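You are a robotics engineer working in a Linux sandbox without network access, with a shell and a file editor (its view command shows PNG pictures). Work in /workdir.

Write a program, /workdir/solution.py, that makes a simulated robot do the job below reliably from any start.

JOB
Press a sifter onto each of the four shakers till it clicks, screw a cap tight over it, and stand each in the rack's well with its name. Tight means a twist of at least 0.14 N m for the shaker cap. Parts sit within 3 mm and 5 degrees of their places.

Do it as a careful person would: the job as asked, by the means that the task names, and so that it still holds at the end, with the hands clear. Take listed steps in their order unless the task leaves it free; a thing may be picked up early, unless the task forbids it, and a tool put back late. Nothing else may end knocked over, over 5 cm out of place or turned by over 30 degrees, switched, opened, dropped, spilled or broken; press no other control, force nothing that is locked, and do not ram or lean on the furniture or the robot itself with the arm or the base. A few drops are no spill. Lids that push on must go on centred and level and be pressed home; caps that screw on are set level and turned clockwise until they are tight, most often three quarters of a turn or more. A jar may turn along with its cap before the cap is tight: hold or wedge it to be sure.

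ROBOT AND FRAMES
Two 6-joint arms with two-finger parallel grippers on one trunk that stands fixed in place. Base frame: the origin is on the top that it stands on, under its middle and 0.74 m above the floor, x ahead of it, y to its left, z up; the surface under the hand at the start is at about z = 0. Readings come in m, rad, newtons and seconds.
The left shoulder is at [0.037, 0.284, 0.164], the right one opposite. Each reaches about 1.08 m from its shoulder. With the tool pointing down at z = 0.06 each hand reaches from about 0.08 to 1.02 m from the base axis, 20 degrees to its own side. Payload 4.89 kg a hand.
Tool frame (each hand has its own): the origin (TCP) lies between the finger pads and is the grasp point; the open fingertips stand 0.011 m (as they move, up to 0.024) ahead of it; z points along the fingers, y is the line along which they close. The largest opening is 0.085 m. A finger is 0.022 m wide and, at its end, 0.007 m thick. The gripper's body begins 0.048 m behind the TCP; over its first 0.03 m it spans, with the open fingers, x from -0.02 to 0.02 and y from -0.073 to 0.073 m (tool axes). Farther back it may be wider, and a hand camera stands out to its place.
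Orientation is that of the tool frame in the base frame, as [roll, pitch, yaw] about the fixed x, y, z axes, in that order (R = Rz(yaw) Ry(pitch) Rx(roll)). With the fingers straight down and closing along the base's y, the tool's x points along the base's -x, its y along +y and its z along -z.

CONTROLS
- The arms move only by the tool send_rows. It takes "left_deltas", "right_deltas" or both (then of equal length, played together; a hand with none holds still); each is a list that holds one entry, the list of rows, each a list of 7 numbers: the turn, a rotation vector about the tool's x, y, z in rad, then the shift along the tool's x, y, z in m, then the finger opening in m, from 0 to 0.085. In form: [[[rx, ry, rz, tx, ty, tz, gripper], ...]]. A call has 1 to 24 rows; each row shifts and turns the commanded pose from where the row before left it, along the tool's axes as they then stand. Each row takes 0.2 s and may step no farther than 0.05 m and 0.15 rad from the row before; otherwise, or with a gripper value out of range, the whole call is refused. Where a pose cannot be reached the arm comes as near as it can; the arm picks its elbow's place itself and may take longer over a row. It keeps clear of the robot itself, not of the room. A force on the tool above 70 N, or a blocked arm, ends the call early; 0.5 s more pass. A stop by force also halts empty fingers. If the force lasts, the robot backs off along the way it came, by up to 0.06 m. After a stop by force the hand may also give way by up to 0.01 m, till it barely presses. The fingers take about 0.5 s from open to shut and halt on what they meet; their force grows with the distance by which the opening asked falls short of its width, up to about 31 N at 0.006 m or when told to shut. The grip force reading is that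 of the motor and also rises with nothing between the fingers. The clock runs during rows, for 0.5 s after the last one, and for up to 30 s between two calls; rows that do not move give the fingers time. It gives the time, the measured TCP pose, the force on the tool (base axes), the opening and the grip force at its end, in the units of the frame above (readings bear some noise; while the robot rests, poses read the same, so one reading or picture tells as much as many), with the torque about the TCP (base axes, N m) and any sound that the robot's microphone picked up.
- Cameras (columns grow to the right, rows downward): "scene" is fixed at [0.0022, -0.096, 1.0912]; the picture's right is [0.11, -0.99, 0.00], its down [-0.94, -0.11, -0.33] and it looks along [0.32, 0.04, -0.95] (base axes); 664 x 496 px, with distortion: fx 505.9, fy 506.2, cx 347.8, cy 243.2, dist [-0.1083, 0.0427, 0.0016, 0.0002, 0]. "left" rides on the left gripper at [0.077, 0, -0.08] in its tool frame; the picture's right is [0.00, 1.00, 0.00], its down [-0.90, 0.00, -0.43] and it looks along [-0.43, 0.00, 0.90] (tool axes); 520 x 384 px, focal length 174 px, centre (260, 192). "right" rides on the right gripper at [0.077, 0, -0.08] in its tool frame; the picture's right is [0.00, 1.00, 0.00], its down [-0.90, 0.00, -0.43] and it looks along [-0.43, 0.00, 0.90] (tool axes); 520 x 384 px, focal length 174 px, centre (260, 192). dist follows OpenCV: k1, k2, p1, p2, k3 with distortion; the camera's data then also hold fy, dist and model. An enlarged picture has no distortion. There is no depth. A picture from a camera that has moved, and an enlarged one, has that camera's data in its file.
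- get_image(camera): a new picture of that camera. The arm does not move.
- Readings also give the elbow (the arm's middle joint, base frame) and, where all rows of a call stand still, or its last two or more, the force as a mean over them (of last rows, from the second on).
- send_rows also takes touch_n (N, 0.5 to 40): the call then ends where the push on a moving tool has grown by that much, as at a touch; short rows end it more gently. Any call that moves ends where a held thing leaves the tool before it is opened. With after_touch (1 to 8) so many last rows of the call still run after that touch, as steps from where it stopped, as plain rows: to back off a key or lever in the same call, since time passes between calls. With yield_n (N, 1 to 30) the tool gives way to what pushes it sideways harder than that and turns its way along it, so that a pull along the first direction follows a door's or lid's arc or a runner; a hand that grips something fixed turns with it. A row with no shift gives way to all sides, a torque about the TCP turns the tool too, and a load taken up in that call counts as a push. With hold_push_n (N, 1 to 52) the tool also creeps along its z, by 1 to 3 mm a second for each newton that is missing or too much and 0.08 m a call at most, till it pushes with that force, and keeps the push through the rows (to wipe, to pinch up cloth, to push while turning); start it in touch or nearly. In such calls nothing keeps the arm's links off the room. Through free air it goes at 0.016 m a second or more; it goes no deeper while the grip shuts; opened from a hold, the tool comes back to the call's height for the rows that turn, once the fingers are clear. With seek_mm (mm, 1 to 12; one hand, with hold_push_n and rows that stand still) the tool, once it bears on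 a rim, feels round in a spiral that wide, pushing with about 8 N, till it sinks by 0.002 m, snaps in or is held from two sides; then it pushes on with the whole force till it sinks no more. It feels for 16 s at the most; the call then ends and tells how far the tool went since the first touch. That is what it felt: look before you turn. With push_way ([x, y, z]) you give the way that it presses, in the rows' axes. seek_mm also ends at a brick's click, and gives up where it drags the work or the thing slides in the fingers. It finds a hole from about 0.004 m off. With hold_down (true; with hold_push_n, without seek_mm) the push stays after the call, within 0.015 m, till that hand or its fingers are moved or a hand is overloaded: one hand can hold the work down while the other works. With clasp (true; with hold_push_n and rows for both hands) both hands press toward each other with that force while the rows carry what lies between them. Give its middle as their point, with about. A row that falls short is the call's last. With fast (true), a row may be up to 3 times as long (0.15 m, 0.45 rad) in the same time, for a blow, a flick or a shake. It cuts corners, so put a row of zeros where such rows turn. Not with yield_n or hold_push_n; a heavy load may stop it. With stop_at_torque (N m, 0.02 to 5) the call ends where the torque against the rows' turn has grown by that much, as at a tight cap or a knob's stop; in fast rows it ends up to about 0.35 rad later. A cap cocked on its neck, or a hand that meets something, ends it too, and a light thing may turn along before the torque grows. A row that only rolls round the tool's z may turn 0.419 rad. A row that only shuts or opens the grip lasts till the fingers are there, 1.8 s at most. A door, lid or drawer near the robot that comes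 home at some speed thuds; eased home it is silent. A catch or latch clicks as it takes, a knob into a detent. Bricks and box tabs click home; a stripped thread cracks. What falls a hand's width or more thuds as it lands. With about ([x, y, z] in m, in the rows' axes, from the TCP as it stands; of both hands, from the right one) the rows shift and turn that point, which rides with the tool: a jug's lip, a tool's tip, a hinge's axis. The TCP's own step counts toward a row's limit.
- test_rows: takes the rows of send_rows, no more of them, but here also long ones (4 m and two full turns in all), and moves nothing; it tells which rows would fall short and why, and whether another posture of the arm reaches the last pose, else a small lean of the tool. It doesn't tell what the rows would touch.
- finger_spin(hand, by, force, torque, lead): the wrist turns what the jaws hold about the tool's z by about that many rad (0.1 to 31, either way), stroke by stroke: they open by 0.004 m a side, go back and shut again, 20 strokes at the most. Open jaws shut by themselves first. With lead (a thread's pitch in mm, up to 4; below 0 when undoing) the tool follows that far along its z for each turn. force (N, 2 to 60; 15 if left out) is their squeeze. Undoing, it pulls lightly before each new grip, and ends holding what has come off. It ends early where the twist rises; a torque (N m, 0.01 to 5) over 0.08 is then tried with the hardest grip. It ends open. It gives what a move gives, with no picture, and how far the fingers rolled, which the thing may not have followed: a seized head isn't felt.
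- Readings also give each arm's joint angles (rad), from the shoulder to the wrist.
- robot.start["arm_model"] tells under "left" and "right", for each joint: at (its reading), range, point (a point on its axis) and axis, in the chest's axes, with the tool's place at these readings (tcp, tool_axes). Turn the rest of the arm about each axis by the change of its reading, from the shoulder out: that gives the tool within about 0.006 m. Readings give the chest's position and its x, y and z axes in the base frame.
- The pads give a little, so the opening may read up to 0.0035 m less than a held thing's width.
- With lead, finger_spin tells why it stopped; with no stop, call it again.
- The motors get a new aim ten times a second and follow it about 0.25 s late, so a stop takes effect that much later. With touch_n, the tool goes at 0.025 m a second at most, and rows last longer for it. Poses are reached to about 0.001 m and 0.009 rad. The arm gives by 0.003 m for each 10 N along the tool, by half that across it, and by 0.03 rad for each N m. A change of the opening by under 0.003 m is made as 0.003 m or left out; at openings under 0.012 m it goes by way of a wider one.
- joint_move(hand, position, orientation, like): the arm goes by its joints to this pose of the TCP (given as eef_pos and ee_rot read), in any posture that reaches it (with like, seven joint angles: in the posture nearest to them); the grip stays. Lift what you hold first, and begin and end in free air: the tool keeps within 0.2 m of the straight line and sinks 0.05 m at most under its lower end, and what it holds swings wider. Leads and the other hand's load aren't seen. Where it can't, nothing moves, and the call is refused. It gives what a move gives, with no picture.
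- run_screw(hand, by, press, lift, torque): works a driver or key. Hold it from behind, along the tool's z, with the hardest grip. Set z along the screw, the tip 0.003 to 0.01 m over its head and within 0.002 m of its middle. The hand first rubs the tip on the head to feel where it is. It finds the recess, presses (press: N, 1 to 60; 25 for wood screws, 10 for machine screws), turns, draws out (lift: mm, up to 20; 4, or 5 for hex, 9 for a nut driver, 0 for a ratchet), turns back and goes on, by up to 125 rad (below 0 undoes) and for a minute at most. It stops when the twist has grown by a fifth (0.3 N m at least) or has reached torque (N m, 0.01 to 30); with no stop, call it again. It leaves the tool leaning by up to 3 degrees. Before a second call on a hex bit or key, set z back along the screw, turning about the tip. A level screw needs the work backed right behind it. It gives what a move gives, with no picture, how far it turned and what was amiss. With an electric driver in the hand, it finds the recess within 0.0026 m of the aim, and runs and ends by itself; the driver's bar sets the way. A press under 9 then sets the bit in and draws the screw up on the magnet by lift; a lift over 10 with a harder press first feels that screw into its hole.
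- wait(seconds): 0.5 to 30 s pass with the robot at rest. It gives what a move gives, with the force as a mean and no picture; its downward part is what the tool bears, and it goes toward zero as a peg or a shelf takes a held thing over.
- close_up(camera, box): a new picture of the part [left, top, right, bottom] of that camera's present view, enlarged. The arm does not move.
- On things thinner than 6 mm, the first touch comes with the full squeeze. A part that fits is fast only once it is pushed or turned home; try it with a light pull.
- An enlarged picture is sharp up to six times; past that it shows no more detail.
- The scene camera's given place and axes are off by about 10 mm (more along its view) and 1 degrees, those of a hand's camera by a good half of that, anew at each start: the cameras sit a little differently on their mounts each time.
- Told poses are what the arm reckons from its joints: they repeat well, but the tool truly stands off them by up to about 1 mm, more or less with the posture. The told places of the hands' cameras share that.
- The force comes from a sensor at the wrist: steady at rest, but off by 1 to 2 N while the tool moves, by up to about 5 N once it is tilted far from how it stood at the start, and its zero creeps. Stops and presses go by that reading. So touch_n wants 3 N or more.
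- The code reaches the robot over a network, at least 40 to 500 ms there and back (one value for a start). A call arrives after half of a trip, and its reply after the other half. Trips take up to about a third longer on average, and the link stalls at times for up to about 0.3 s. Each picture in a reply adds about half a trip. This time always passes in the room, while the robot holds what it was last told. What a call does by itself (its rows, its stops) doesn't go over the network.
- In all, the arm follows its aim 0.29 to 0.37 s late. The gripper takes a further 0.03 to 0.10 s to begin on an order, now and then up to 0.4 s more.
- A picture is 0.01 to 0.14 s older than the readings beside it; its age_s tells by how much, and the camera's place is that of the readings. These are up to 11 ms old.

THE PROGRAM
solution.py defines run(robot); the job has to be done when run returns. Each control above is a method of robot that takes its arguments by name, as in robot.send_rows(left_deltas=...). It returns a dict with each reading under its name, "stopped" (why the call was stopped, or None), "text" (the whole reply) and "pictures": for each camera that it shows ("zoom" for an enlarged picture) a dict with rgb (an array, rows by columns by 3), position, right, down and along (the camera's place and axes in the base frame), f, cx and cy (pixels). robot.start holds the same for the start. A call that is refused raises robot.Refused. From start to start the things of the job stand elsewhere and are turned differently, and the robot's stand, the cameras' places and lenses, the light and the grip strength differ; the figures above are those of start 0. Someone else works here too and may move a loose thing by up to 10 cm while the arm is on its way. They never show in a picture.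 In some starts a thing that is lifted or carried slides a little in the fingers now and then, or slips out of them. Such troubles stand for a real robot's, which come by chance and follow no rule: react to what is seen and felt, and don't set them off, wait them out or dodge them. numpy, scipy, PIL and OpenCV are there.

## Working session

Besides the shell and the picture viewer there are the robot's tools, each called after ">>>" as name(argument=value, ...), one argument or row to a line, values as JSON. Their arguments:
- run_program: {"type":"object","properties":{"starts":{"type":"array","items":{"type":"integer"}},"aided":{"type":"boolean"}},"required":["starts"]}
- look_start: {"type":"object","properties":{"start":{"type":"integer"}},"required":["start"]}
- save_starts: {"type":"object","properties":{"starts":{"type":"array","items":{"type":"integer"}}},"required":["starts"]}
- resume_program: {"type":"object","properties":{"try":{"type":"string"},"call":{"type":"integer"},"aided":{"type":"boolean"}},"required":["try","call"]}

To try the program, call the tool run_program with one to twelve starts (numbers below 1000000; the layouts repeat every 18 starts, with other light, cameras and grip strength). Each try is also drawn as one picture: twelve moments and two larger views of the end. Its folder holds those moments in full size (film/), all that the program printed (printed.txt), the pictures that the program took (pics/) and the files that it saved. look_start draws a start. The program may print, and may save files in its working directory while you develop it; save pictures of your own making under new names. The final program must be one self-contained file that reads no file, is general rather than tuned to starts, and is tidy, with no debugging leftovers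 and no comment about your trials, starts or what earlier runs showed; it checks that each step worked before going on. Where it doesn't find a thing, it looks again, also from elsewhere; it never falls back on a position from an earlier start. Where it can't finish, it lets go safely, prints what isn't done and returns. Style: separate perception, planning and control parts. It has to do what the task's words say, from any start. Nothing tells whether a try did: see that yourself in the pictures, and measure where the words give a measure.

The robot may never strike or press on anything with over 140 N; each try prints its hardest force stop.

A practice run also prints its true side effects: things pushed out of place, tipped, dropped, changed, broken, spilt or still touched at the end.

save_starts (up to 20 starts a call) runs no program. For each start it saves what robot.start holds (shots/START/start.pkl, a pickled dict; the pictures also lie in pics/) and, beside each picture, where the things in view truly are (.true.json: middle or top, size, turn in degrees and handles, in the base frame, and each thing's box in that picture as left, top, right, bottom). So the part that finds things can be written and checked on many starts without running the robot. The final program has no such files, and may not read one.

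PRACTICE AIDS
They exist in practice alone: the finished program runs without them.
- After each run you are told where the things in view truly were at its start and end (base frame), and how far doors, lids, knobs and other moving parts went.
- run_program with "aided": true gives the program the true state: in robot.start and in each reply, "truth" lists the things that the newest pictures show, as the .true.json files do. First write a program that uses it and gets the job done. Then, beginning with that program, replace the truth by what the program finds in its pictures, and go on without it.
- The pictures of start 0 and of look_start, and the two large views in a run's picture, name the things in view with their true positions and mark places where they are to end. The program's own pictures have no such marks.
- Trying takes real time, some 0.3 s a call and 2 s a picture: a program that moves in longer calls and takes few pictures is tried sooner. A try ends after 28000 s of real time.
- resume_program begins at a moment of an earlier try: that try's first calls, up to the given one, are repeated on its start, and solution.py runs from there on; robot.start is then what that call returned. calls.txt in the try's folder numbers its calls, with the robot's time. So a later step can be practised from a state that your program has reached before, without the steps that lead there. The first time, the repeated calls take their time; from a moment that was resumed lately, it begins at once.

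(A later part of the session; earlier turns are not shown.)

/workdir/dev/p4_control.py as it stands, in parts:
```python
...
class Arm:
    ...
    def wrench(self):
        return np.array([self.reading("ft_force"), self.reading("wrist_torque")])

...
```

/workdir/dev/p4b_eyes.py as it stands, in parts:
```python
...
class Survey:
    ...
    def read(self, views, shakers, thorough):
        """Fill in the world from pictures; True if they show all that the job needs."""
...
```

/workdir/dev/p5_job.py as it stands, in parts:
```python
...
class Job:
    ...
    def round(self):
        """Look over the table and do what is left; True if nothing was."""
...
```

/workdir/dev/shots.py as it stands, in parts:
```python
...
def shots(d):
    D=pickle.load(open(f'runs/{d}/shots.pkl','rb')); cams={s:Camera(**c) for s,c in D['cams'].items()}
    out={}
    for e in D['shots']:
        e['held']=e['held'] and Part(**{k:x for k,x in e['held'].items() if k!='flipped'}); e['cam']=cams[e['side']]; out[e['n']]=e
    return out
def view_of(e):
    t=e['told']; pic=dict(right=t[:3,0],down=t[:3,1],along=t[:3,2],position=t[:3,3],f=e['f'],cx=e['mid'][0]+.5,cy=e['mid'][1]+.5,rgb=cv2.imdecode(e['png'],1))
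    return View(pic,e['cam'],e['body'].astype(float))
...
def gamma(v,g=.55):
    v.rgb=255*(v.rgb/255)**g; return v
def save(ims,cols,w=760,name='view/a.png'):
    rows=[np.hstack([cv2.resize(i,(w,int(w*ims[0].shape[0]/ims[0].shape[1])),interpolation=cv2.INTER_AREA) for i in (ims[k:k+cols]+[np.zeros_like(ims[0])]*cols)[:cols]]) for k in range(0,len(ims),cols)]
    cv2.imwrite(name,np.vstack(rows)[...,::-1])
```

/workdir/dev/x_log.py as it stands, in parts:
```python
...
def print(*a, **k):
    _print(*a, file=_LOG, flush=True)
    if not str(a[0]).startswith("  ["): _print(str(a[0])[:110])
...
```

```bash
cd /workdir && cat > dev/t_side.py <<'E'
# per touch: foot, force, contact offset from the wrench.  t_side.py RUN lo hi
import sys,re,ast,numpy as np
L={}
for l in open(f'runs/{sys.argv[1]}/moves.txt'):
    a=[np.array(ast.literal_eval(x)) for x in re.findall(r'\[[^\]]*\]',l.split('->')[1])]; L[int(l.split()[0])]=(a,l)
for n,(a,l) in L.items():
    if int(sys.argv[2])<=n<=int(sys.argv[3]) and "touch_n': 4" in l and n+1 in L:
        f0=L[n-1][0]; b=L[n+1][0]; F=b[2]-f0[2]; T=b[3]-f0[3]; r=np.cross(F,T)/(F@F)
        print(n,'tcp',(f0[0]*1000).round(1),(a[0]*1000).round(1),(b[0]*1000).round(1),'F',F.round(1),'T',T.round(2),'r',(r*1000).round(0))
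E
python3 dev/t_side.py 020_start42 60 215; cat > /tmp/a.py <<'E'
exec(open('dev/shots.py').read())
S=shots('020_start42'); ims=[]
for n in (66,67,73,88,95,118):
    e=S[n]; v=gamma(view_of(e),.7)
    ims.append(v.rgb.astype(np.uint8))
save(ims,3,520)
E
python3 /tmp/a.py
```

```text
70 tcp [199.4 -79.9 104. ] [199.7 -79.5  98.9] [199.7 -79.4  97.9] F [-0.2  0.   0. ] T [ 0.04 -0.06 -0.01] r [  0. -50. 300.]
79 tcp [200.  -80.3 104. ] [199.5 -80.3 100.5] [199.7 -80.1 100.1] F [0.2 1.3 1.6] T [ 0.   -0.06  0.  ] r [22.  0. -3.]
85 tcp [200.2 -80.7 105.1] [200.5 -79.9  99.7] [200.5 -79.7  99.5] F [0.  0.3 3.1] T [0.12 0.05 0.  ] r [-16.  38.  -4.]
92 tcp [200.1 -80.5 103.9] [200.4 -79.6  99.3] [199.9 -79.7  99.3] F [0.8 0.8 2.3] T [ 0.06 -0.08 -0.01] r [ 27.  22. -17.]
97 tcp [200.  -80.2  97.3] [199.7 -80.   93.8] [199.6 -79.9  93.5] F [0.1 0.6 2.5] T [0.02 0.12 0.01] r [-44.   7.  -0.]
102 tcp [199.1 -80.4  97.6] [199.3 -80.5  93.4] [199.4 -80.4  93.4] F [-0.3 -0.4  3.3] T [-0.02  0.03  0.01] r [-9. -6. -2.]
115 tcp [199.2 -79.6  97.1] [199.8 -79.8  93.8] [199.9 -79.8  93.6] F [ 0.5 -0.1  2.5] T [-0.02  0.03  0.01] r [-12.  -8.   2.]
124 tcp [199.3 -79.5  97.7] [199.8 -79.6  93.5] [199.3 -79.9  93.5] F [1.1 0.2 2.7] T [ 0.   -0.03  0.01] r [10. -1. -4.]
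133 tcp [199.2 -79.5  98. ] [199.8 -79.1  93.5] [199.9 -79.1  93.4] F [-0.1 -1.1  3. ] T [0.06 0.04 0.01] r [-13.  18.   6.]
142 tcp [199.9 -79.5  98.6] [199.9 -79.3  93.4] [200.  -79.2  93.3] F [ 0.1 -0.7  2.6] T [0.05 0.09 0.  ] r [-32.  18.   6.]
150 tcp [199.  -78.7  97. ] [199.6 -78.6  94.2] [199.7 -78.7  93.8] F [0.8 0.5 2.7] T [-0.18 -0.05 -0.01] r [ 16. -58.   6.]
159 tcp [199.2 -79.7  97.9] [199.3 -79.8  93.5] [199.4 -79.7  93.4] F [-1.1  0.   3.4] T [-0.09 -0.12  0.  ] r [ 32. -24.  10.]
170 tcp [199.9 -79.6  97.1] [199.7 -79.7  93.6] [199.8 -79.6  93.5] F [-0.9  0.2  2.1] T [-0.1  -0.07  0.01] r [ 28. -38.  16.]
175 tcp [200.2 -80.5  97.7] [200.2 -80.2  94.1] [200.3 -80.3  93.8] F [-1.8  1.8  2.6] T [ 0.01  0.   -0.02] r [-3. -1. -1.]
184 tcp [200.4 -81.1  98.3] [200.3 -80.9  94.2] [200.6 -81.3  94.4] F [-0.5  0.6  2.6] T [0.09 0.14 0.  ] r [-49.  32. -17.]
191 tcp [199.6 -80.6  97.6] [199.6 -80.2  93.5] [199.6 -80.1  93.4] F [-0.4 -0.6  3.5] T [0.03 0.   0.01] r [-0.  9.  1.]
200 tcp [199.3 -79.4  97.3] [200.1 -79.3  93.5] [199.9 -79.4  93.3] F [0.1 0.  2.1] T [ 0.02 -0.1  -0.01] r [48. 10. -2.]
209 tcp [200.3 -80.   98.6] [200.2 -79.8  93.8] [200.9 -79.9  93.7] F [-1.5  0.3  3.3] T [0.09 0.09 0.02] r [-22.  25. -12.]
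```

View /workdir/view/a.png

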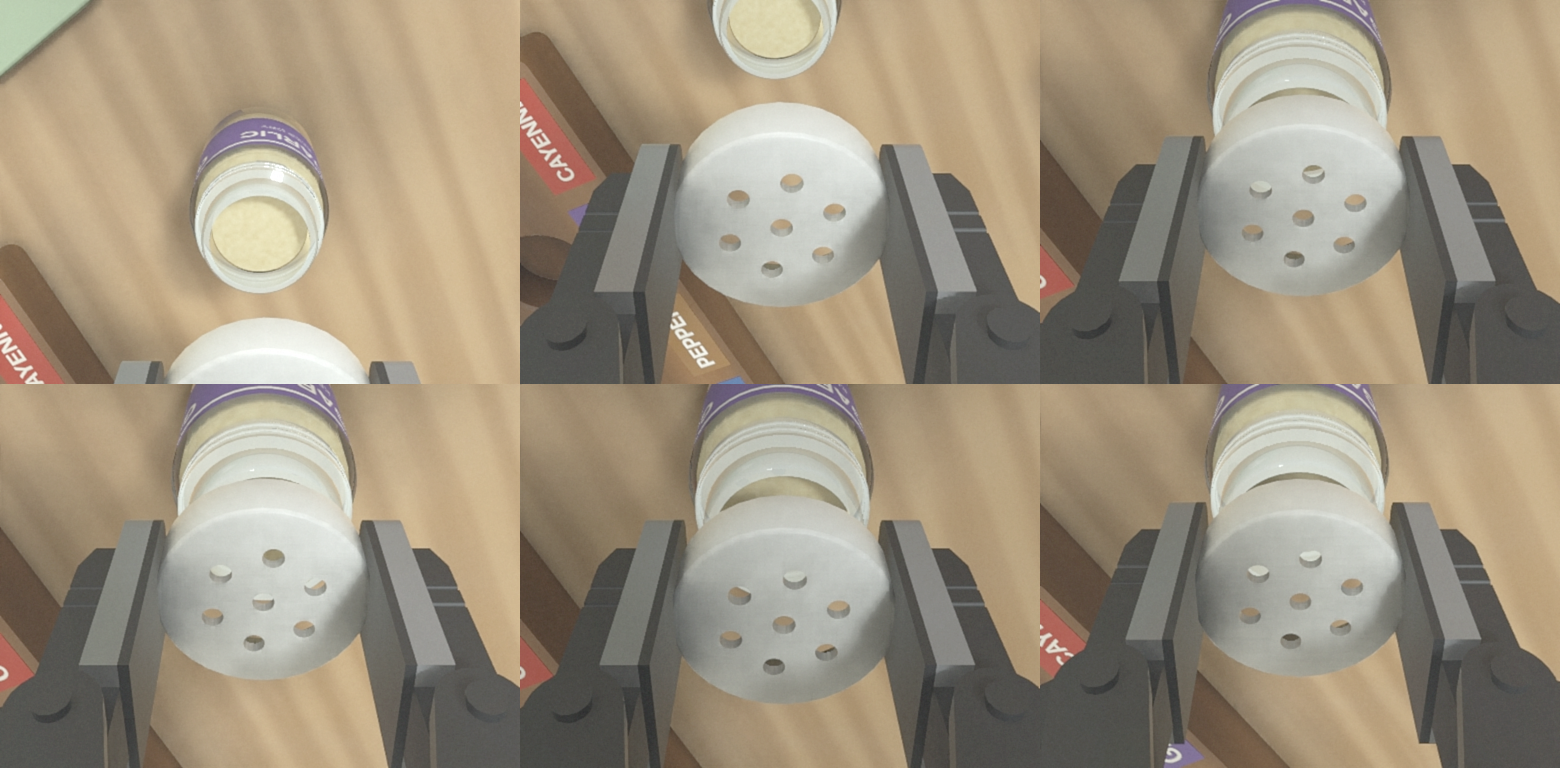

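```bash
cd /workdir; ls dev runs | head -120; wc -l dev/p*.py
```

```text
dev:
axes.pkl
base.py
build.sh
cal.pkl
col.pkl
collect.py
data.py
ed.py
exp_common.py
gridview.py
lab.py
mont.py
p0_head.py
p1_model.py
p2a_view.py
p2b_edges.py
p2c_find.py
p3_plan.py
p3b_choose.py
p4_control.py
p4b_eyes.py
p5_job.py
sees.pkl
selfcol.py
shots.py
t_cal.py
t_capdim.py
t_col.py
t_col2.py
t_dbg.py
t_dim.py
t_dir.py
t_disc.py
t_false.py
t_find.py
t_gen.py
t_held.py
t_held2.py
t_hold.py
t_meas.py
t_plan.py
t_sees.py
t_side.py
t_survey.py
t_tint.py
t_why.py
undef.py
v1.py
v2.py
v3.py
v4.py
v5.py
x_flip.py
x_flip2.py
x_guard.py
x_log.py
x_sign.py

runs:
002_start1
003_start0
004_start0
005_start9
006_start5
007_start8
008_start8
009_start8
010_start1
010_start6
011_start18
011_start20
011_start21
011_start22
011_start23
011_start25
011_start27
011_start28
012_start26
012_start29
012_start30
012_start31
012_start32
012_start33
012_start34
012_start35
013_start0
014_start3
015_start3
016_start3
017_start0
017_start13
017_start3
017_start8
018_start0
018_start1
018_start10
018_start11
018_start12
018_start2
018_start3
018_start4
018_start5
018_start6
018_start7
018_start9
019_start36
019_start37
019_start38
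019_start39
019_start42
019_start44
019_start49
019_start5
019_start50
019_start51
019_start52
019_start53
020_start39
020_start42
    23 dev/p0_head.py
   349 dev/p1_model.py
   151 dev/p2a_view.py
   166 dev/p2b_edges.py
   357 dev/p2c_find.py
   203 dev/p3_plan.py
   279 dev/p3b_choose.py
   254 dev/p4_control.py
   171 dev/p4b_eyes.py
   367 dev/p5_job.py
  2320 total
```

```bash
cd /workdir; cat dev/p0_head.py dev/p1_model.py
```

```text
"""Assemble the shaker set: sifter on, cap screwed tight, shaker into its well.

Parts of the program:
  model       sizes of the things, arm kinematics and body shapes
  perception  finding and measuring things with the hand cameras
  planning    collision checks, grasps, free spots and paths
  control     moves, grips and touches of the two arms
  job         the steps of the job, each with its check
"""
import collections
import contextlib
import functools
import itertools
import math
from dataclasses import dataclass, field, replace

import cv2
import numpy as np
from scipy import ndimage
from scipy.optimize import least_squares
from scipy.sparse.csgraph import dijkstra
from scipy.spatial.transform import Rotation


# ============================================================================
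# Model
# ============================================================================

SIDES = ("left", "right")
UP = np.array([0.0, 0.0, 1.0])
FULL_OPEN = 0.085
RELEASE = 0.014
BOARD = 0.010
CORNER = 0.012
RADIUS = {"shaker": 0.022, "sifter": 0.019, "cap": 0.0225}
HEIGHT = {"shaker": 0.080, "sifter": 0.010, "cap": 0.023}
BORE = {"sifter": 0.01725, "cap": 0.0192}
RISE = {"sifter": 0.002, "cap": 0.0035}
RACK = np.array([0.092, 0.264, 0.028])
WELLS = np.array([(0.010, y, RACK[2]) for y in (0.096, 0.032, -0.032, -0.096)])
WELL_FLOOR = 0.008
LEAFLET_LEAN = 0.47
CAMERA = np.array([0.077, 0.0, -0.08])


def unit(v):
    v = np.asarray(v, float)
    return v / np.linalg.norm(v, axis=-1, keepdims=True)


def turn(vector):
    return Rotation.from_rotvec(vector).as_matrix()


def turn_vector(matrix):
    return Rotation.from_matrix(matrix).as_rotvec()


def heading(angle):
    return np.array([math.cos(angle), math.sin(angle), 0.0])


def angle_between(a, b):
    return math.acos(np.clip(unit(a) @ unit(b), -1, 1))


def across(axis):
    """Two unit vectors at right angles to the axis; the first is level."""
    first = np.cross(UP, axis)
    first = unit(first) if np.linalg.norm(first) > 1e-6 else np.array([0.0, 1.0, 0.0])
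    return first, np.cross(axis, first)


def frame(rotation=np.eye(3), position=(0, 0, 0)):
    pose = np.eye(4)
    pose[:3, :3], pose[:3, 3] = rotation, position
    return pose


def tool_axes(along, closing):
    return np.column_stack([np.cross(closing, along), closing, along])


def aligning(a, b):
    """The least turn that takes direction a to direction b."""
    return Rotation.align_vectors([b], [a])[0].as_matrix()


def pointing_down(yaw):
    return turn(UP * yaw) @ np.diag([-1.0, 1.0, -1.0])


def shifted(pose, shift):
    return frame(pose[:3, :3], pose[:3, 3] + shift)


def apply(pose, points):
    return np.asarray(points) @ pose[:3, :3].T + pose[:3, 3]


def carried(poses, points):
    """Each of the points as each of the poses carries it."""
    return np.einsum("nij,pj->npi", poses[:, :3, :3], points[:, :3]) + poses[:, None, :3, 3]


def between(start, end, step=0.01, step_turn=0.05):
    """Poses along the straight way from start to end, the start left out."""
    spin = turn_vector(start[:3, :3].T @ end[:3, :3])
    shift = end[:3, 3] - start[:3, 3]
    count = max(1, math.ceil(np.linalg.norm(shift) / step), math.ceil(np.linalg.norm(spin) / step_turn))
    share = np.arange(1, count + 1)[:, None] / count
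    poses = np.tile(np.eye(4), (count, 1, 1))
    poses[:, :3, :3] = start[:3, :3] @ turn(share * spin)
    poses[:, :3, 3] = start[:3, 3] + share * shift
    return poses


def fingertip(gap):
    """How far the fingertips stand ahead of the TCP at an opening."""
    return float(np.interp(gap, [0, 0.02, 0.04, 0.06, 0.075, 0.085],
                           [0.0245, 0.0242, 0.0223, 0.0186, 0.0145, 0.011]))


@dataclass(eq=False)
class Part:
    """A shaker, sifter or cap: a cylinder whose axis points from foot to top.

    fitted: what a shaker has got on it. flipped: a sifter or cap has its open side at the top.
    """

    kind: str
    centre: np.ndarray
    axis: np.ndarray
    name: str = ""
    fitted: tuple = ()
    flipped: bool = False

    @property
    def radius(self):
        return RADIUS["cap" if "cap" in self.fitted else self.kind]

    @property
    def height(self):
        return HEIGHT[self.kind]

    @property
    def foot(self):
        return self.centre - self.axis * self.height / 2

    @property
    def top(self):
        return self.foot + self.axis * (self.height + sum(RISE[kind] for kind in self.fitted))

    @property
    def tilt(self):
        return math.acos(min(1.0, abs(self.axis[2])))

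    @property
    def lying(self):
        return self.tilt > 1

    @property
    def label(self):
        return f"{self.name} {self.kind}".strip()

    @property
    def pose(self):
        return frame(np.column_stack([*across(self.axis), self.axis]), self.foot)

    def placed(self, pose):
        """The same part with its foot and axis as in the pose."""
        return replace(self, centre=apply(pose, UP * self.height / 2), axis=pose[:3, 2])

    def standing(self, foot):
        return self.placed(frame(position=foot))

    def reversed(self):
        """The same sifter or cap with its other face taken for the top."""
        return replace(self, axis=-self.axis, flipped=not self.flipped)

    def moved(self, pose):
        return replace(self, centre=apply(pose, self.centre), axis=pose[:3, :3] @ self.axis)

    def spheres(self):
        """Spheres that roughly fill the part: rings at its two ends and a core."""
        ball = min(0.007, self.height / 2)
        first, second = across(self.axis)
        ring = np.array([math.cos(a) * first + math.sin(a) * second for a in np.arange(8) * math.pi / 4])
        levels = np.linspace(self.foot + ball * self.axis, self.top - ball * self.axis,
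                             4 if self.kind == "shaker" else 2)
        centres = (levels[:, None] + (self.radius - ball) * ring).reshape(-1, 3)
        return np.column_stack([centres, np.full(len(centres), ball)])


@dataclass(eq=False)
class Box:
    """A block that stands on the xy plane of its pose."""

    pose: np.ndarray
    size: np.ndarray

    def overhang(self, points):
        local = (points - self.pose[:3, 3]) @ self.pose[:3, :3]
        return np.abs(local - UP * self.size[2] / 2) - self.size / 2

    def distance(self, points):
        over = self.overhang(points)
        return np.linalg.norm(np.maximum(over, 0), axis=-1) + np.minimum(over.max(-1), 0)

    def outside(self, points):
        """How far points lie outside the block's ground plan with its round corners; negative inside."""
        over = self.overhang(points)[..., :2] + CORNER
        return np.linalg.norm(np.maximum(over, 0), axis=-1) + np.minimum(over.max(-1), 0) - CORNER

    def corners(self, margin=0.0):
        signs = np.array(list(itertools.product((-1, 1), repeat=3)))
        return apply(self.pose, signs * (self.size / 2 + margin) + UP * self.size[2] / 2)


def leaflet_box(foot, width=0.42):
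    """The leaning leaflet and the room behind it, from the pose of the middle of its lower edge."""
    return Box(foot @ frame(turn([0, LEAFLET_LEAN, 0])) @ frame(position=(0.06, 0, 0)), np.array([0.12, width, 0.298]))


@dataclass
class World:
    """What is known of the table. Walls may stand at its far and left edges."""

    parts: list = field(default_factory=list)
    boards: list = field(default_factory=list)
    leaflet: list = field(default_factory=lambda: [leaflet_box(frame(position=(x, 0, 0)), 0.76) for x in (0.45, 0.53)])
    rack: Box = None
    wells: tuple = ()
    near: float = -0.05
    far: float = 0.67
    left: float = 0.55
    right: float = -0.55

    def on_table(self, points, margin=0.0):
        x, y = points[..., 0], points[..., 1]
        return (x > self.near + margin) & (x < self.far - margin) & (y > self.right + margin) & (y < self.left - margin)

    def off_boards(self, points):
        return np.min([board.outside(points) for board in self.boards] + [np.ones(points.shape[:-1])], 0)

    def ground(self, points):
        return BOARD * (self.off_boards(points) < 0)

    def shaker(self, name):
        return next((part for part in self.parts if part.name == name), None)

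    def replace(self, old, new):
        self.parts = [part for part in self.parts if part is not old] + ([new] if new else [])

    def of_kind(self, kind):
        return [part for part in self.parts if part.kind == kind]

    def well(self, name):
        """The middle of the floor of the well with a name."""
        return apply(self.rack.pose, WELLS[self.wells.index(name)] * [1, 1, 0] + UP * WELL_FLOOR)

    def in_well(self, shaker):
        return "cap" in shaker.fitted and np.linalg.norm(shaker.foot - self.well(shaker.name)) < 0.008


POLE = np.array([[[0, 0, 0.0], [0, 0, 0.035]], [[-0.09, 0, 0.092], [0.062, 0, 0.092]],
                 [[0, 0, 0.1], [-0.19, 0, 1.05]]])
POLE_RADII = np.array([0.052, 0.028, 0.02])


def hand_spheres(gap):
    """Spheres (x, y, z, radius) that cover the hand, in the tool frame."""
    tip, half = fingertip(gap), gap / 2
    knuckle = (0.052 + 0.14 * gap, -0.062 - 0.22 * gap)
    spheres = [(0, 0, -0.072, 0.026), (0, 0, -0.115, 0.040), (0, 0, -0.15, 0.040),
               (0.081, 0, -0.098, 0.021), (0.053, 0, -0.113, 0.012), (-0.040, 0, -0.100, 0.026)]
    for side in (-1, 1):
        spheres.append((0, side * 0.022, -0.082, 0.025))
        for x in (-0.0075, 0, 0.0075):
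            spheres.append((x, side * (half + 0.0035), tip - 0.0035, 0.0036))
        for x in (-0.005, 0.005):
            spheres += [(x, side * (half + 0.007), tip - back, 0.007) for back in (0.013, 0.025, 0.037)]
        wrist = np.array([half + 0.021, tip - 0.051])
        for share, x in itertools.product((0, 0.5, 1), (-0.006, 0.006)):
            y, z = wrist + share * (np.array(knuckle) - wrist)
            spheres.append((x, side * y, z, 0.013))
    return np.array(spheres)


class Kinematics:
    """One six-joint arm with its elbow up. The left arm mirrors the right one."""

    LINK_RADII = np.array([0.076, 0.062, 0.060, 0.052, 0.058, 0.040, 0.041, 0.041, 0.041])

    def __init__(self, side, model, chest):
        real = [0, 1, 3, 4, 5, 6]
        points = np.array(model["point"])[real] + chest
        lift_axis = np.array(model["axis"][1])
        self.mirror = np.array([1.0, -1.0 if side == "left" else 1.0, 1.0])
        self.base = points[0]
        self.limits = np.array(model["range"])[real]
        sideways = np.abs((points - self.base) @ lift_axis)
        self.shoulder_offset, self.elbow_offset, self.wrist_offset = sideways[[1, 2, 4]]
        flat = points - np.outer((points - self.base) @ lift_axis, lift_axis)
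        self.upper, self.fore = np.linalg.norm(np.diff(flat[1:4], axis=0), axis=1)
        self.wrist = abs((points[5] - points[4]) @ model["axis"][5])
        self.hand = abs((model["tcp"] + chest - points[4]) @ model["axis"][6])

    @staticmethod
    def _plane(swing):
        zero = np.zeros_like(swing)
        return (np.stack([np.cos(swing), np.sin(swing), zero], -1),
                np.stack([-np.sin(swing), np.cos(swing), zero], -1))

    @staticmethod
    def _wrist_axes(ahead, aside, pitch, bend):
        pitch, bend = pitch[:, None], bend[:, None]
        outward = np.cos(pitch) * ahead - np.sin(pitch) * UP
        under = -np.sin(pitch) * ahead - np.cos(pitch) * UP
        return (-outward, np.sin(bend) * aside - np.cos(bend) * under,
                np.sin(bend) * under + np.cos(bend) * aside)

    def forward(self, joints):
        """Tool poses and the end points of the link capsules for rows of joint angles."""
        q = np.atleast_2d(joints)
        ahead, aside = self._plane(q[:, 0])
        x, y, z = self._wrist_axes(ahead, aside, q[:, 1] + q[:, 2] - q[:, 3], q[:, 4])
        lift, bent, roll = q[:, 1:2], q[:, 1:2] + q[:, 2:3], q[:, 5:6]
        upper = np.sin(lift) * ahead + np.cos(lift) * UP
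        elbow = self.upper * upper
        wrist = elbow + self.fore * (np.sin(bent) * ahead + np.cos(bent) * UP)
        shoulder, inner = self.shoulder_offset * aside, self.elbow_offset * aside
        bend = wrist + self.wrist_offset * aside
        centre = bend - self.wrist * x
        floor = np.zeros_like(ahead) - self.base[2] * UP
        links = [(floor, floor + 0.02 * UP), (floor + 0.06 * UP, 0.02 * UP + 0 * floor),
                 (0.04 * aside, shoulder + 0.02 * aside), (shoulder, shoulder + elbow),
                 (elbow + inner + 0.02 * aside, elbow + shoulder + 0.01 * aside),
                 (elbow + inner, wrist + inner), (wrist - 0.015 * aside, bend),
                 (bend + 0.02 * x, centre), (centre - 0.02 * z, centre + 0.07 * z)]
        poses = np.tile(np.eye(4), (len(q), 1, 1))
        axes = np.stack([np.cos(roll) * x + np.sin(roll) * y, np.cos(roll) * y - np.sin(roll) * x, z], -1)
        poses[:, :3, :3] = axes * np.outer(self.mirror, self.mirror)
        poses[:, :3, 3] = (centre + self.hand * z) * self.mirror + self.base
        return poses, np.array(links).transpose(2, 0, 1, 3) * self.mirror + self.base

    def inverse(self, poses):
        """Joint angles for tool poses; NaN where out of reach or near a singular posture."""
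        poses = np.reshape(poses, (-1, 4, 4))
        axes = poses[:, :3, :3] * np.outer(self.mirror, self.mirror)
        tool_x, tool_z = axes[:, :, 0], axes[:, :, 2]
        centre = (poses[:, :3, 3] - self.base) * self.mirror - self.hand * tool_z
        radius = np.hypot(centre[:, 0], centre[:, 1])
        with np.errstate(invalid="ignore", divide="ignore"):
            swing = np.arctan2(centre[:, 1], centre[:, 0]) - np.arcsin(self.wrist_offset / radius)
            ahead, aside = self._plane(swing)
            bend = np.arccos(np.sum(tool_z * aside, 1))
            pitch = np.arctan2(-np.sum(tool_z * ahead, 1), -tool_z[:, 2])
            x, y, _ = self._wrist_axes(ahead, aside, pitch, bend)
            roll = np.arctan2(np.sum(tool_x * y, 1), np.sum(tool_x * x, 1))
            out = np.sum(centre * ahead, 1) - self.wrist * np.cos(pitch)
            rise = centre[:, 2] + self.wrist * np.sin(pitch)
            elbow = np.arccos((out ** 2 + rise ** 2 - self.upper ** 2 - self.fore ** 2)
                              / (2 * self.upper * self.fore))
            lift = np.arctan2(out, rise) - np.arctan2(self.fore * np.sin(elbow),
                                                     self.upper + self.fore * np.cos(elbow))
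            q = np.stack([swing, lift, elbow, lift + elbow - pitch, bend, roll], 1)
            good = (np.all((q > self.limits[:, 0] + 0.04) & (q < self.limits[:, 1] - 0.04), 1)
                    & (elbow > 0.35) & (np.sin(bend) > 0.3) & (radius > self.wrist_offset + 0.04))
        q[~good] = np.nan
        return q
```

```bash
cd /workdir; cat dev/p5_job.py
```

```text
# ============================================================================
# Job
# ============================================================================

ROUNDS = 14
LEVEL = 0.07
HOVER = 0.155
# Height of a sifter's or cap's lower edge above the shaker's foot when it has found the neck.
SEAT = {"sifter": 0.0742, "cap": 0.0679}
PITCH = 0.0032
CAP_GRIP = 0.003
TIGHT = 0.14
TIGHT_AIM = 0.20
SEAT_STIFFNESS = 0.5


class Handling:
    """Picks parts up and puts them down."""

    def __init__(self, mover, eyes, chooser):
        self.mover, self.eyes, self.chooser, self.world = mover, eyes, chooser, eyes.world

    def best_grasp(self, parts):
        stances = [arm.stance for arm in self.mover.arms.values()]
        plans = [(self.chooser.grasp(part, stances), part) for part in parts]
        return min((pair for pair in plans if pair[0]), key=lambda pair: pair[0].cost, default=(None, None))

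    def pick(self, parts):
        """Take the handiest of some parts and lift it clear; gives the arm that holds it."""
        plan, part = self.best_grasp(parts)
        if not plan:
            self.make_room(parts)
            plan, part = self.best_grasp(parts)
        if not plan:
            raise Trouble(f"no hand can get at the {parts[0].label}")
        arm = self.mover.arms[plan.side]
        with self.chooser.trying(plan.pose):
            for _ in range(3):
                self.mover.go(arm, plan.entry)
                known, part = part, self.eyes.check_part(arm, part)
                plan = self.chooser.grasp(part, [arm.stance])
                if not plan:
                    raise Trouble(f"the {arm.side} hand can't get at the {part.label}")
                if np.linalg.norm(part.centre - known.centre) < 0.005 and arm.miss(plan.entry)[0] < 0.03:
                    break
            self.mover.enter(arm, plan.entry)
            arm.grip(plan.gap)
            arm.line(plan.pose, 0.01, touch_n=GUARD)
            arm.settle(plan.pose)
            arm.seize(part)
        self.world.replace(part, None)
        self.lift(arm)
        return arm

    def lift(self, arm):
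        clear = self.chooser.planner.way_out(arm.stance, arm.pose, self.mover.other(arm).stance, [self.world.rack])
        arm.retreat = arm.retreat + UP * arm.held.height if clear is None else clear[:3, 3]
        arm.back_out()

    def make_room(self, parts):
        """Move away the nearest thing that may be in the way of one of the parts."""
        def apart(other):
            return min(np.linalg.norm(other.centre - part.centre) for part in parts if part is not other)

        loose = [other for other in self.world.parts if other not in parts and not self.world.in_well(other)]
        for other in sorted(loose, key=apart):
            if apart(other) < 0.2 and self.best_grasp([other])[0]:
                self.put_down(self.pick([other]))
                return

    def put_down(self, arm):
        """Set the held part on a free spot; gives it as it then stands or lies."""
        plan = self.chooser.put_down(arm.stance)
        if not plan:
            raise Trouble(f"there is no place for the {arm.held.label}")
        goal = arm.held.moved(plan.pose)
        with self.chooser.trying(plan.pose):
            self.mover.enter(arm, plan.entry)
            self.eyes.check_held(arm)
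            pose = posing(plan.pose, arm.held, goal)
            arm.line(frame(pose[:3, :3], arm.pose[:3, 3]))
            arm.line(shifted(pose, UP * 0.012), 0.01, touch_n=GUARD)
            if not arm.touch(0.024):
                raise Trouble(f"the {arm.held.label} did not meet the table")
        self.world.replace(None, goal)
        arm.release()
        arm.back_out()
        return goal

    def feel_in(self, arm, mouth, seat, outside):
        """Lower the held part through a mouth till it meets the height of its seat; True if it did.

        Where it lands on the rim instead, the torque tells on which side, and it is set off a little:
        toward that side if it goes outside the rim, away from it if it goes inside.
        """
        for _ in range(6):
            arm.bring(mouth + UP * 0.003)
            free = arm.wrench
            if not arm.touch(mouth[2] - seat + 0.007):
                return False
            if abs(arm.load.foot[2] - seat) < 0.003:
                return True
            side, known = arm.borne_side(free), arm.held
            arm.send([arm.shift(UP * 0.003)] * 2 + [arm.shift(UP * (mouth[2] + 0.006 - arm.load.foot[2]))])
            self.eyes.check_held(arm)
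            if np.linalg.norm(arm.held.centre - known.centre) < 0.002:
                arm.held, mouth = known, mouth + (0.0008 if outside else -0.0008) * side
        return False

    def meet(self, arm, meeting, part):
        """Hold a part out in the air and grip it with the other hand too, as the part that is given; gives that arm."""
        if not meeting:
            raise Trouble("the two hands find no place to meet")
        other, (pose, grip) = self.mover.other(arm), meeting
        goal = arm.held.moved(pose)
        self.mover.go(arm, pose)
        self.eyes.check_held(arm)
        arm.settle(posing(pose, arm.held, goal))
        other.grip(2 * part.radius + RELEASE)
        self.mover.travel(other, shifted(grip, -0.08 * grip[:3, 2]))
        other.retreat = other.pose[:3, 3]
        other.line(grip, 0.01, touch_n=GUARD)
        other.settle(grip)
        other.seize(part.moved(pose))
        return other

    def turn_over(self, giver):
        """Pass a sifter or cap to the other hand, which takes it from its far side; gives that arm."""
        meeting = self.chooser.handover(giver.stance, self.mover.other(giver).stance)
        taker = self.meet(giver, meeting, giver.held.reversed())
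        giver.release()
        taker.back_out()
        return taker

    def fetch(self, parts):
        """Take one of the parts so that it hangs upright, straight under the hand."""
        for _ in range(5):
            arm = self.pick(parts)
            self.eyes.check_held(arm)
            if arm.held.flipped and angle_between(arm.held.axis, -UP) < LEVEL:
                arm = self.turn_over(arm)
                self.eyes.check_held(arm)
            if angle_between(arm.held.axis, -UP) < LEVEL:
                return arm
            parts = [self.put_down(arm)]
        raise Trouble(f"the {parts[0].label} can't be taken level")


class Job:
    """The steps of the job, each with its check."""

    def __init__(self, robot):
        self.link, self.world = Link(robot), World()
        chest = np.array(robot.start["chest position"])
        planner = Planner({side: Kinematics(side, robot.start["arm_model"][side], chest) for side in SIDES}, self.world)
        self.mover, self.chooser = Mover(self.link, planner), Chooser(planner)
        self.eyes = Eyes(self.link, self.mover)
        self.survey = Survey(self.eyes, self.mover, self.chooser)
        self.handling = Handling(self.mover, self.eyes, self.chooser)
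        self.shakers = {name: Part("shaker", np.zeros(3), UP, name) for name in COLOURS}
        self.tight, self.tries, self.setbacks = set(), collections.Counter(), 0

    def run(self):
        for arm in self.mover.arms.values():
            arm.retreat = np.maximum(arm.pose[:3, 3], [-np.inf, -np.inf, parking(arm.side)[2, 3]])
        for _ in range(ROUNDS):
            try:
                if self.round():
                    print("Done: all four shakers have their sifters, are capped tight and stand in their wells.")
                    return
            except Trouble as trouble:
                self.setbacks += 1
                print(f"Looking again: {trouble}.")
        self.give_up()

    def round(self):
        """Look over the table and do what is left; True if nothing was."""
        self.clear_hands()
        self.survey.run(list(self.shakers.values()), thorough=self.setbacks > 2)
        if not self.world.rack:
            raise Trouble("the rack is not in sight")
        for arm in self.mover.arms.values():
            if arm.held:
                self.handling.put_down(arm)
        if not self.unfinished():
            return True
        while waiting := [part for part in self.world.of_kind("shaker") if part.name in self.unfinished()]:
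            self.assemble(min(waiting, key=self.urgency))
        return False

    def unfinished(self):
        racked = {part.name for part in self.world.of_kind("shaker") if self.world.in_well(part)}
        return [name for name in self.shakers if name not in racked & self.tight]

    def urgency(self, shaker):
        """First what is begun, then what stands in a shoulder's way, then what is easy; last what keeps failing."""
        plan, _ = self.handling.best_grasp([shaker])
        return (self.tries[shaker.name] // 3, not shaker.fitted, not plan, not self.chooser.planner.hinders(shaker),
                plan.cost if plan else 0)

    def clear_hands(self):
        """After a broken-off step: let go of what only steadies, and get both hands above the things."""
        arms = sorted(self.mover.arms.values(), key=lambda arm: arm.pose[2, 2], reverse=True)
        if all(arm.held for arm in arms):
            arms[0].release()
        for arm in arms:
            if not arm.held:
                arm.grip(max(arm.opening, 0.06))
            arm.back_out()
        self.mover.park_both()

    def give_up(self):
        try:
            self.clear_hands()
            for arm in self.mover.arms.values():
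                if arm.held:
                    self.handling.put_down(arm)
                self.mover.park(arm)
        except Trouble as trouble:
            print(f"Could not tidy up: {trouble}.")
        for name in self.unfinished():
            steps = [f"its {kind} is not on" for kind in RISE if kind not in self.shakers[name].fitted]
            steps += ["its cap is not tight"] * (name not in self.tight)
            print(f"Not done: the {name} shaker: {', '.join(steps) or 'it was not seen in its well'}.")

    def assemble(self, shaker):
        name = shaker.name
        self.tries[name] += 1
        if "cap" in shaker.fitted:
            arm = self.handling.fetch([shaker])
        else:
            self.stand_for_work(shaker)
            if "sifter" not in shaker.fitted:
                self.press_sifter(name)
            arm = self.start_cap(name)
        if name not in self.tight:
            self.tighten(arm)
        self.stand_in_well(arm)
        self.setbacks = 0

    def stand_for_work(self, shaker):
        for _ in range(4):
            if shaker.axis[2] > math.cos(LEVEL) and self.chooser.can_work_at(shaker.foot, ignore=[shaker]):
                return
            shaker = self.handling.put_down(self.handling.pick([shaker]))
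        raise Trouble(f"the {shaker.label} can't be stood up for work")

    def fit_with(self, name, kind):
        """Note that a shaker has got a sifter or a cap; gives the shaker."""
        bare = self.world.shaker(name)
        self.shakers[name] = replace(bare, fitted=(*bare.fitted, kind))
        self.world.replace(bare, self.shakers[name])
        return self.shakers[name]

    def set_on(self, kind, name):
        """Fetch a sifter or cap and lower it level onto a shaker's neck; gives the arm that holds it there."""
        if not self.world.of_kind(kind):
            raise Trouble(f"no {kind} is in sight")
        arm = self.handling.fetch(self.world.of_kind(kind))
        for _ in range(3):
            known = self.world.shaker(name)
            hover = self.chooser.hover(arm.stance, known.foot + UP * HOVER, 1.0 if kind == "cap" else 0.0)
            if hover is None:
                raise Trouble(f"the {arm.side} hand can't get over the {known.label}")
            self.mover.enter(arm, hover)
            shaker = self.eyes.check_part(arm, known)
            self.eyes.check_held(arm)
            if shaker.tilt > LEVEL or angle_between(arm.held.axis, -UP) > 2 * LEVEL:
                raise Trouble(f"the {kind} can't be set level on the {shaker.label}")
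            if (np.linalg.norm(shaker.centre - known.centre) < 0.008
                    and self.handling.feel_in(arm, shaker.top, shaker.foot[2] + SEAT[kind], outside=True)):
                return arm
        raise Trouble(f"the {kind} does not find the neck of the {name} shaker")

    def press(self, arm, depth):
        """Press down in small steps till a click is heard; True if it was."""
        def clicked():
            return any("snap" in sound or "click" in sound for sound in self.link.sounds)

        self.link.sounds.clear()
        step = arm.shift(-0.0015 * UP)
        for _ in range(round(depth / 0.0015)):
            arm.send([step, arm.row()])
            if clicked():
                arm.send([step])
                break
        arm.ease_off()
        return clicked()

    def press_sifter(self, name):
        arm = self.set_on("sifter", name)
        clicked = self.press(arm, 0.012)
        sifter = arm.release()
        if not clicked:
            arm.line(frame(arm.pose[:3, :3], self.world.shaker(name).top + UP * (fingertip(0) + 0.012)))
            arm.grip(0.0)
            clicked = arm.touch(0.014) and self.press(arm, 0.012)
        if not clicked:
            raise Trouble(f"the {sifter.label} did not click onto the {name} shaker")
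        self.fit_with(name, "sifter")
        arm.back_out()

    def regrip(self, arm):
        """Let go of the cap, wind the wrist back and take the cap again, centred."""
        part = arm.release()
        level = aligning(arm.pose[:3, 2], -UP) @ arm.pose[:3, :3]
        arm.settle(frame(level, part.top + UP * CAP_GRIP))
        arm.roll(-WIND - arm.wound)
        arm.seize(part)

    def start_cap(self, name):
        """Run a cap down its thread, pressing the shaker on the table, and lift the shaker by it."""
        arm = self.set_on("cap", name)
        bare, start = self.world.shaker(name), arm.load.foot[2]
        arm.screw(WIND - arm.wound, hold_push_n=8)
        capped = self.fit_with(name, "cap")
        self.regrip(arm)
        arm.screw(WIND - arm.wound, hold_push_n=8)
        cap, sunk = arm.held, start - arm.load.foot[2]
        arm.held = replace(capped, centre=cap.top - cap.axis * np.linalg.norm(capped.top - capped.centre), axis=cap.axis)
        self.world.replace(capped, None)
        self.handling.lift(arm)
        if self.eyes.sees(arm, bare):
            arm.held, self.shakers[name] = cap, bare
            raise Trouble(f"the cap did not take on the {bare.label}")
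        if sunk < 0.003:
            print(f"The cap of the {bare.label} went down by only {sunk * 1000:.1f} mm on the table.")
        return arm

    def tighten(self, worker):
        """Turn the cap, with the shaker held fast, till the wrist reads more than the twist asked for."""
        name, zero, twists = worker.held.name, worker.wrench[1, 2], [0.0]
        meeting = self.chooser.meeting(worker.stance, self.mover.other(worker).stance)
        holder = self.handling.meet(worker, meeting, worker.held)
        while twists[-1] < TIGHT_AIM and min(twists[-5:]) < TIGHT + 0.02:
            if len(twists) > 60:
                raise Trouble(f"the cap of the {name} shaker does not get tight")
            if WIND - worker.wound < 0.4:
                self.regrip(worker)
            worker.screw(np.clip((TIGHT_AIM + 0.01 - twists[-1]) / SEAT_STIFFNESS, 0.05, 0.36), PITCH)
            twists.append(worker.wrench[1, 2] - zero)
        worker.screw(0.08)
        self.tight.add(name)
        print(f"The {name} shaker's cap is tight: it took {min(twists[-1], TIGHT_AIM):.2f} N m or more.")
        holder.release()
        self.mover.park(holder)

    def stand_in_well(self, arm):
        name, world = arm.held.name, self.world
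        for _ in range(3):
            plan = self.chooser.delivery(arm.stance, standing_poses(arm.held, world.well(name)), [world.rack])
            if not plan:
                raise Trouble(f"the {arm.side} hand can't get at the {name} well")
            self.mover.enter(arm, plan.entry)
            self.eyes.check_rack(arm)
            self.eyes.check_held(arm)
            if self.handling.feel_in(arm, world.well(name) + UP * (RACK[2] - WELL_FLOOR), WELL_FLOOR, outside=False):
                world.replace(None, arm.release().standing(world.well(name)))
                arm.back_out()
                return
        raise Trouble(f"the {name} shaker does not go into its well")


def run(robot):
    Job(robot).run()
```

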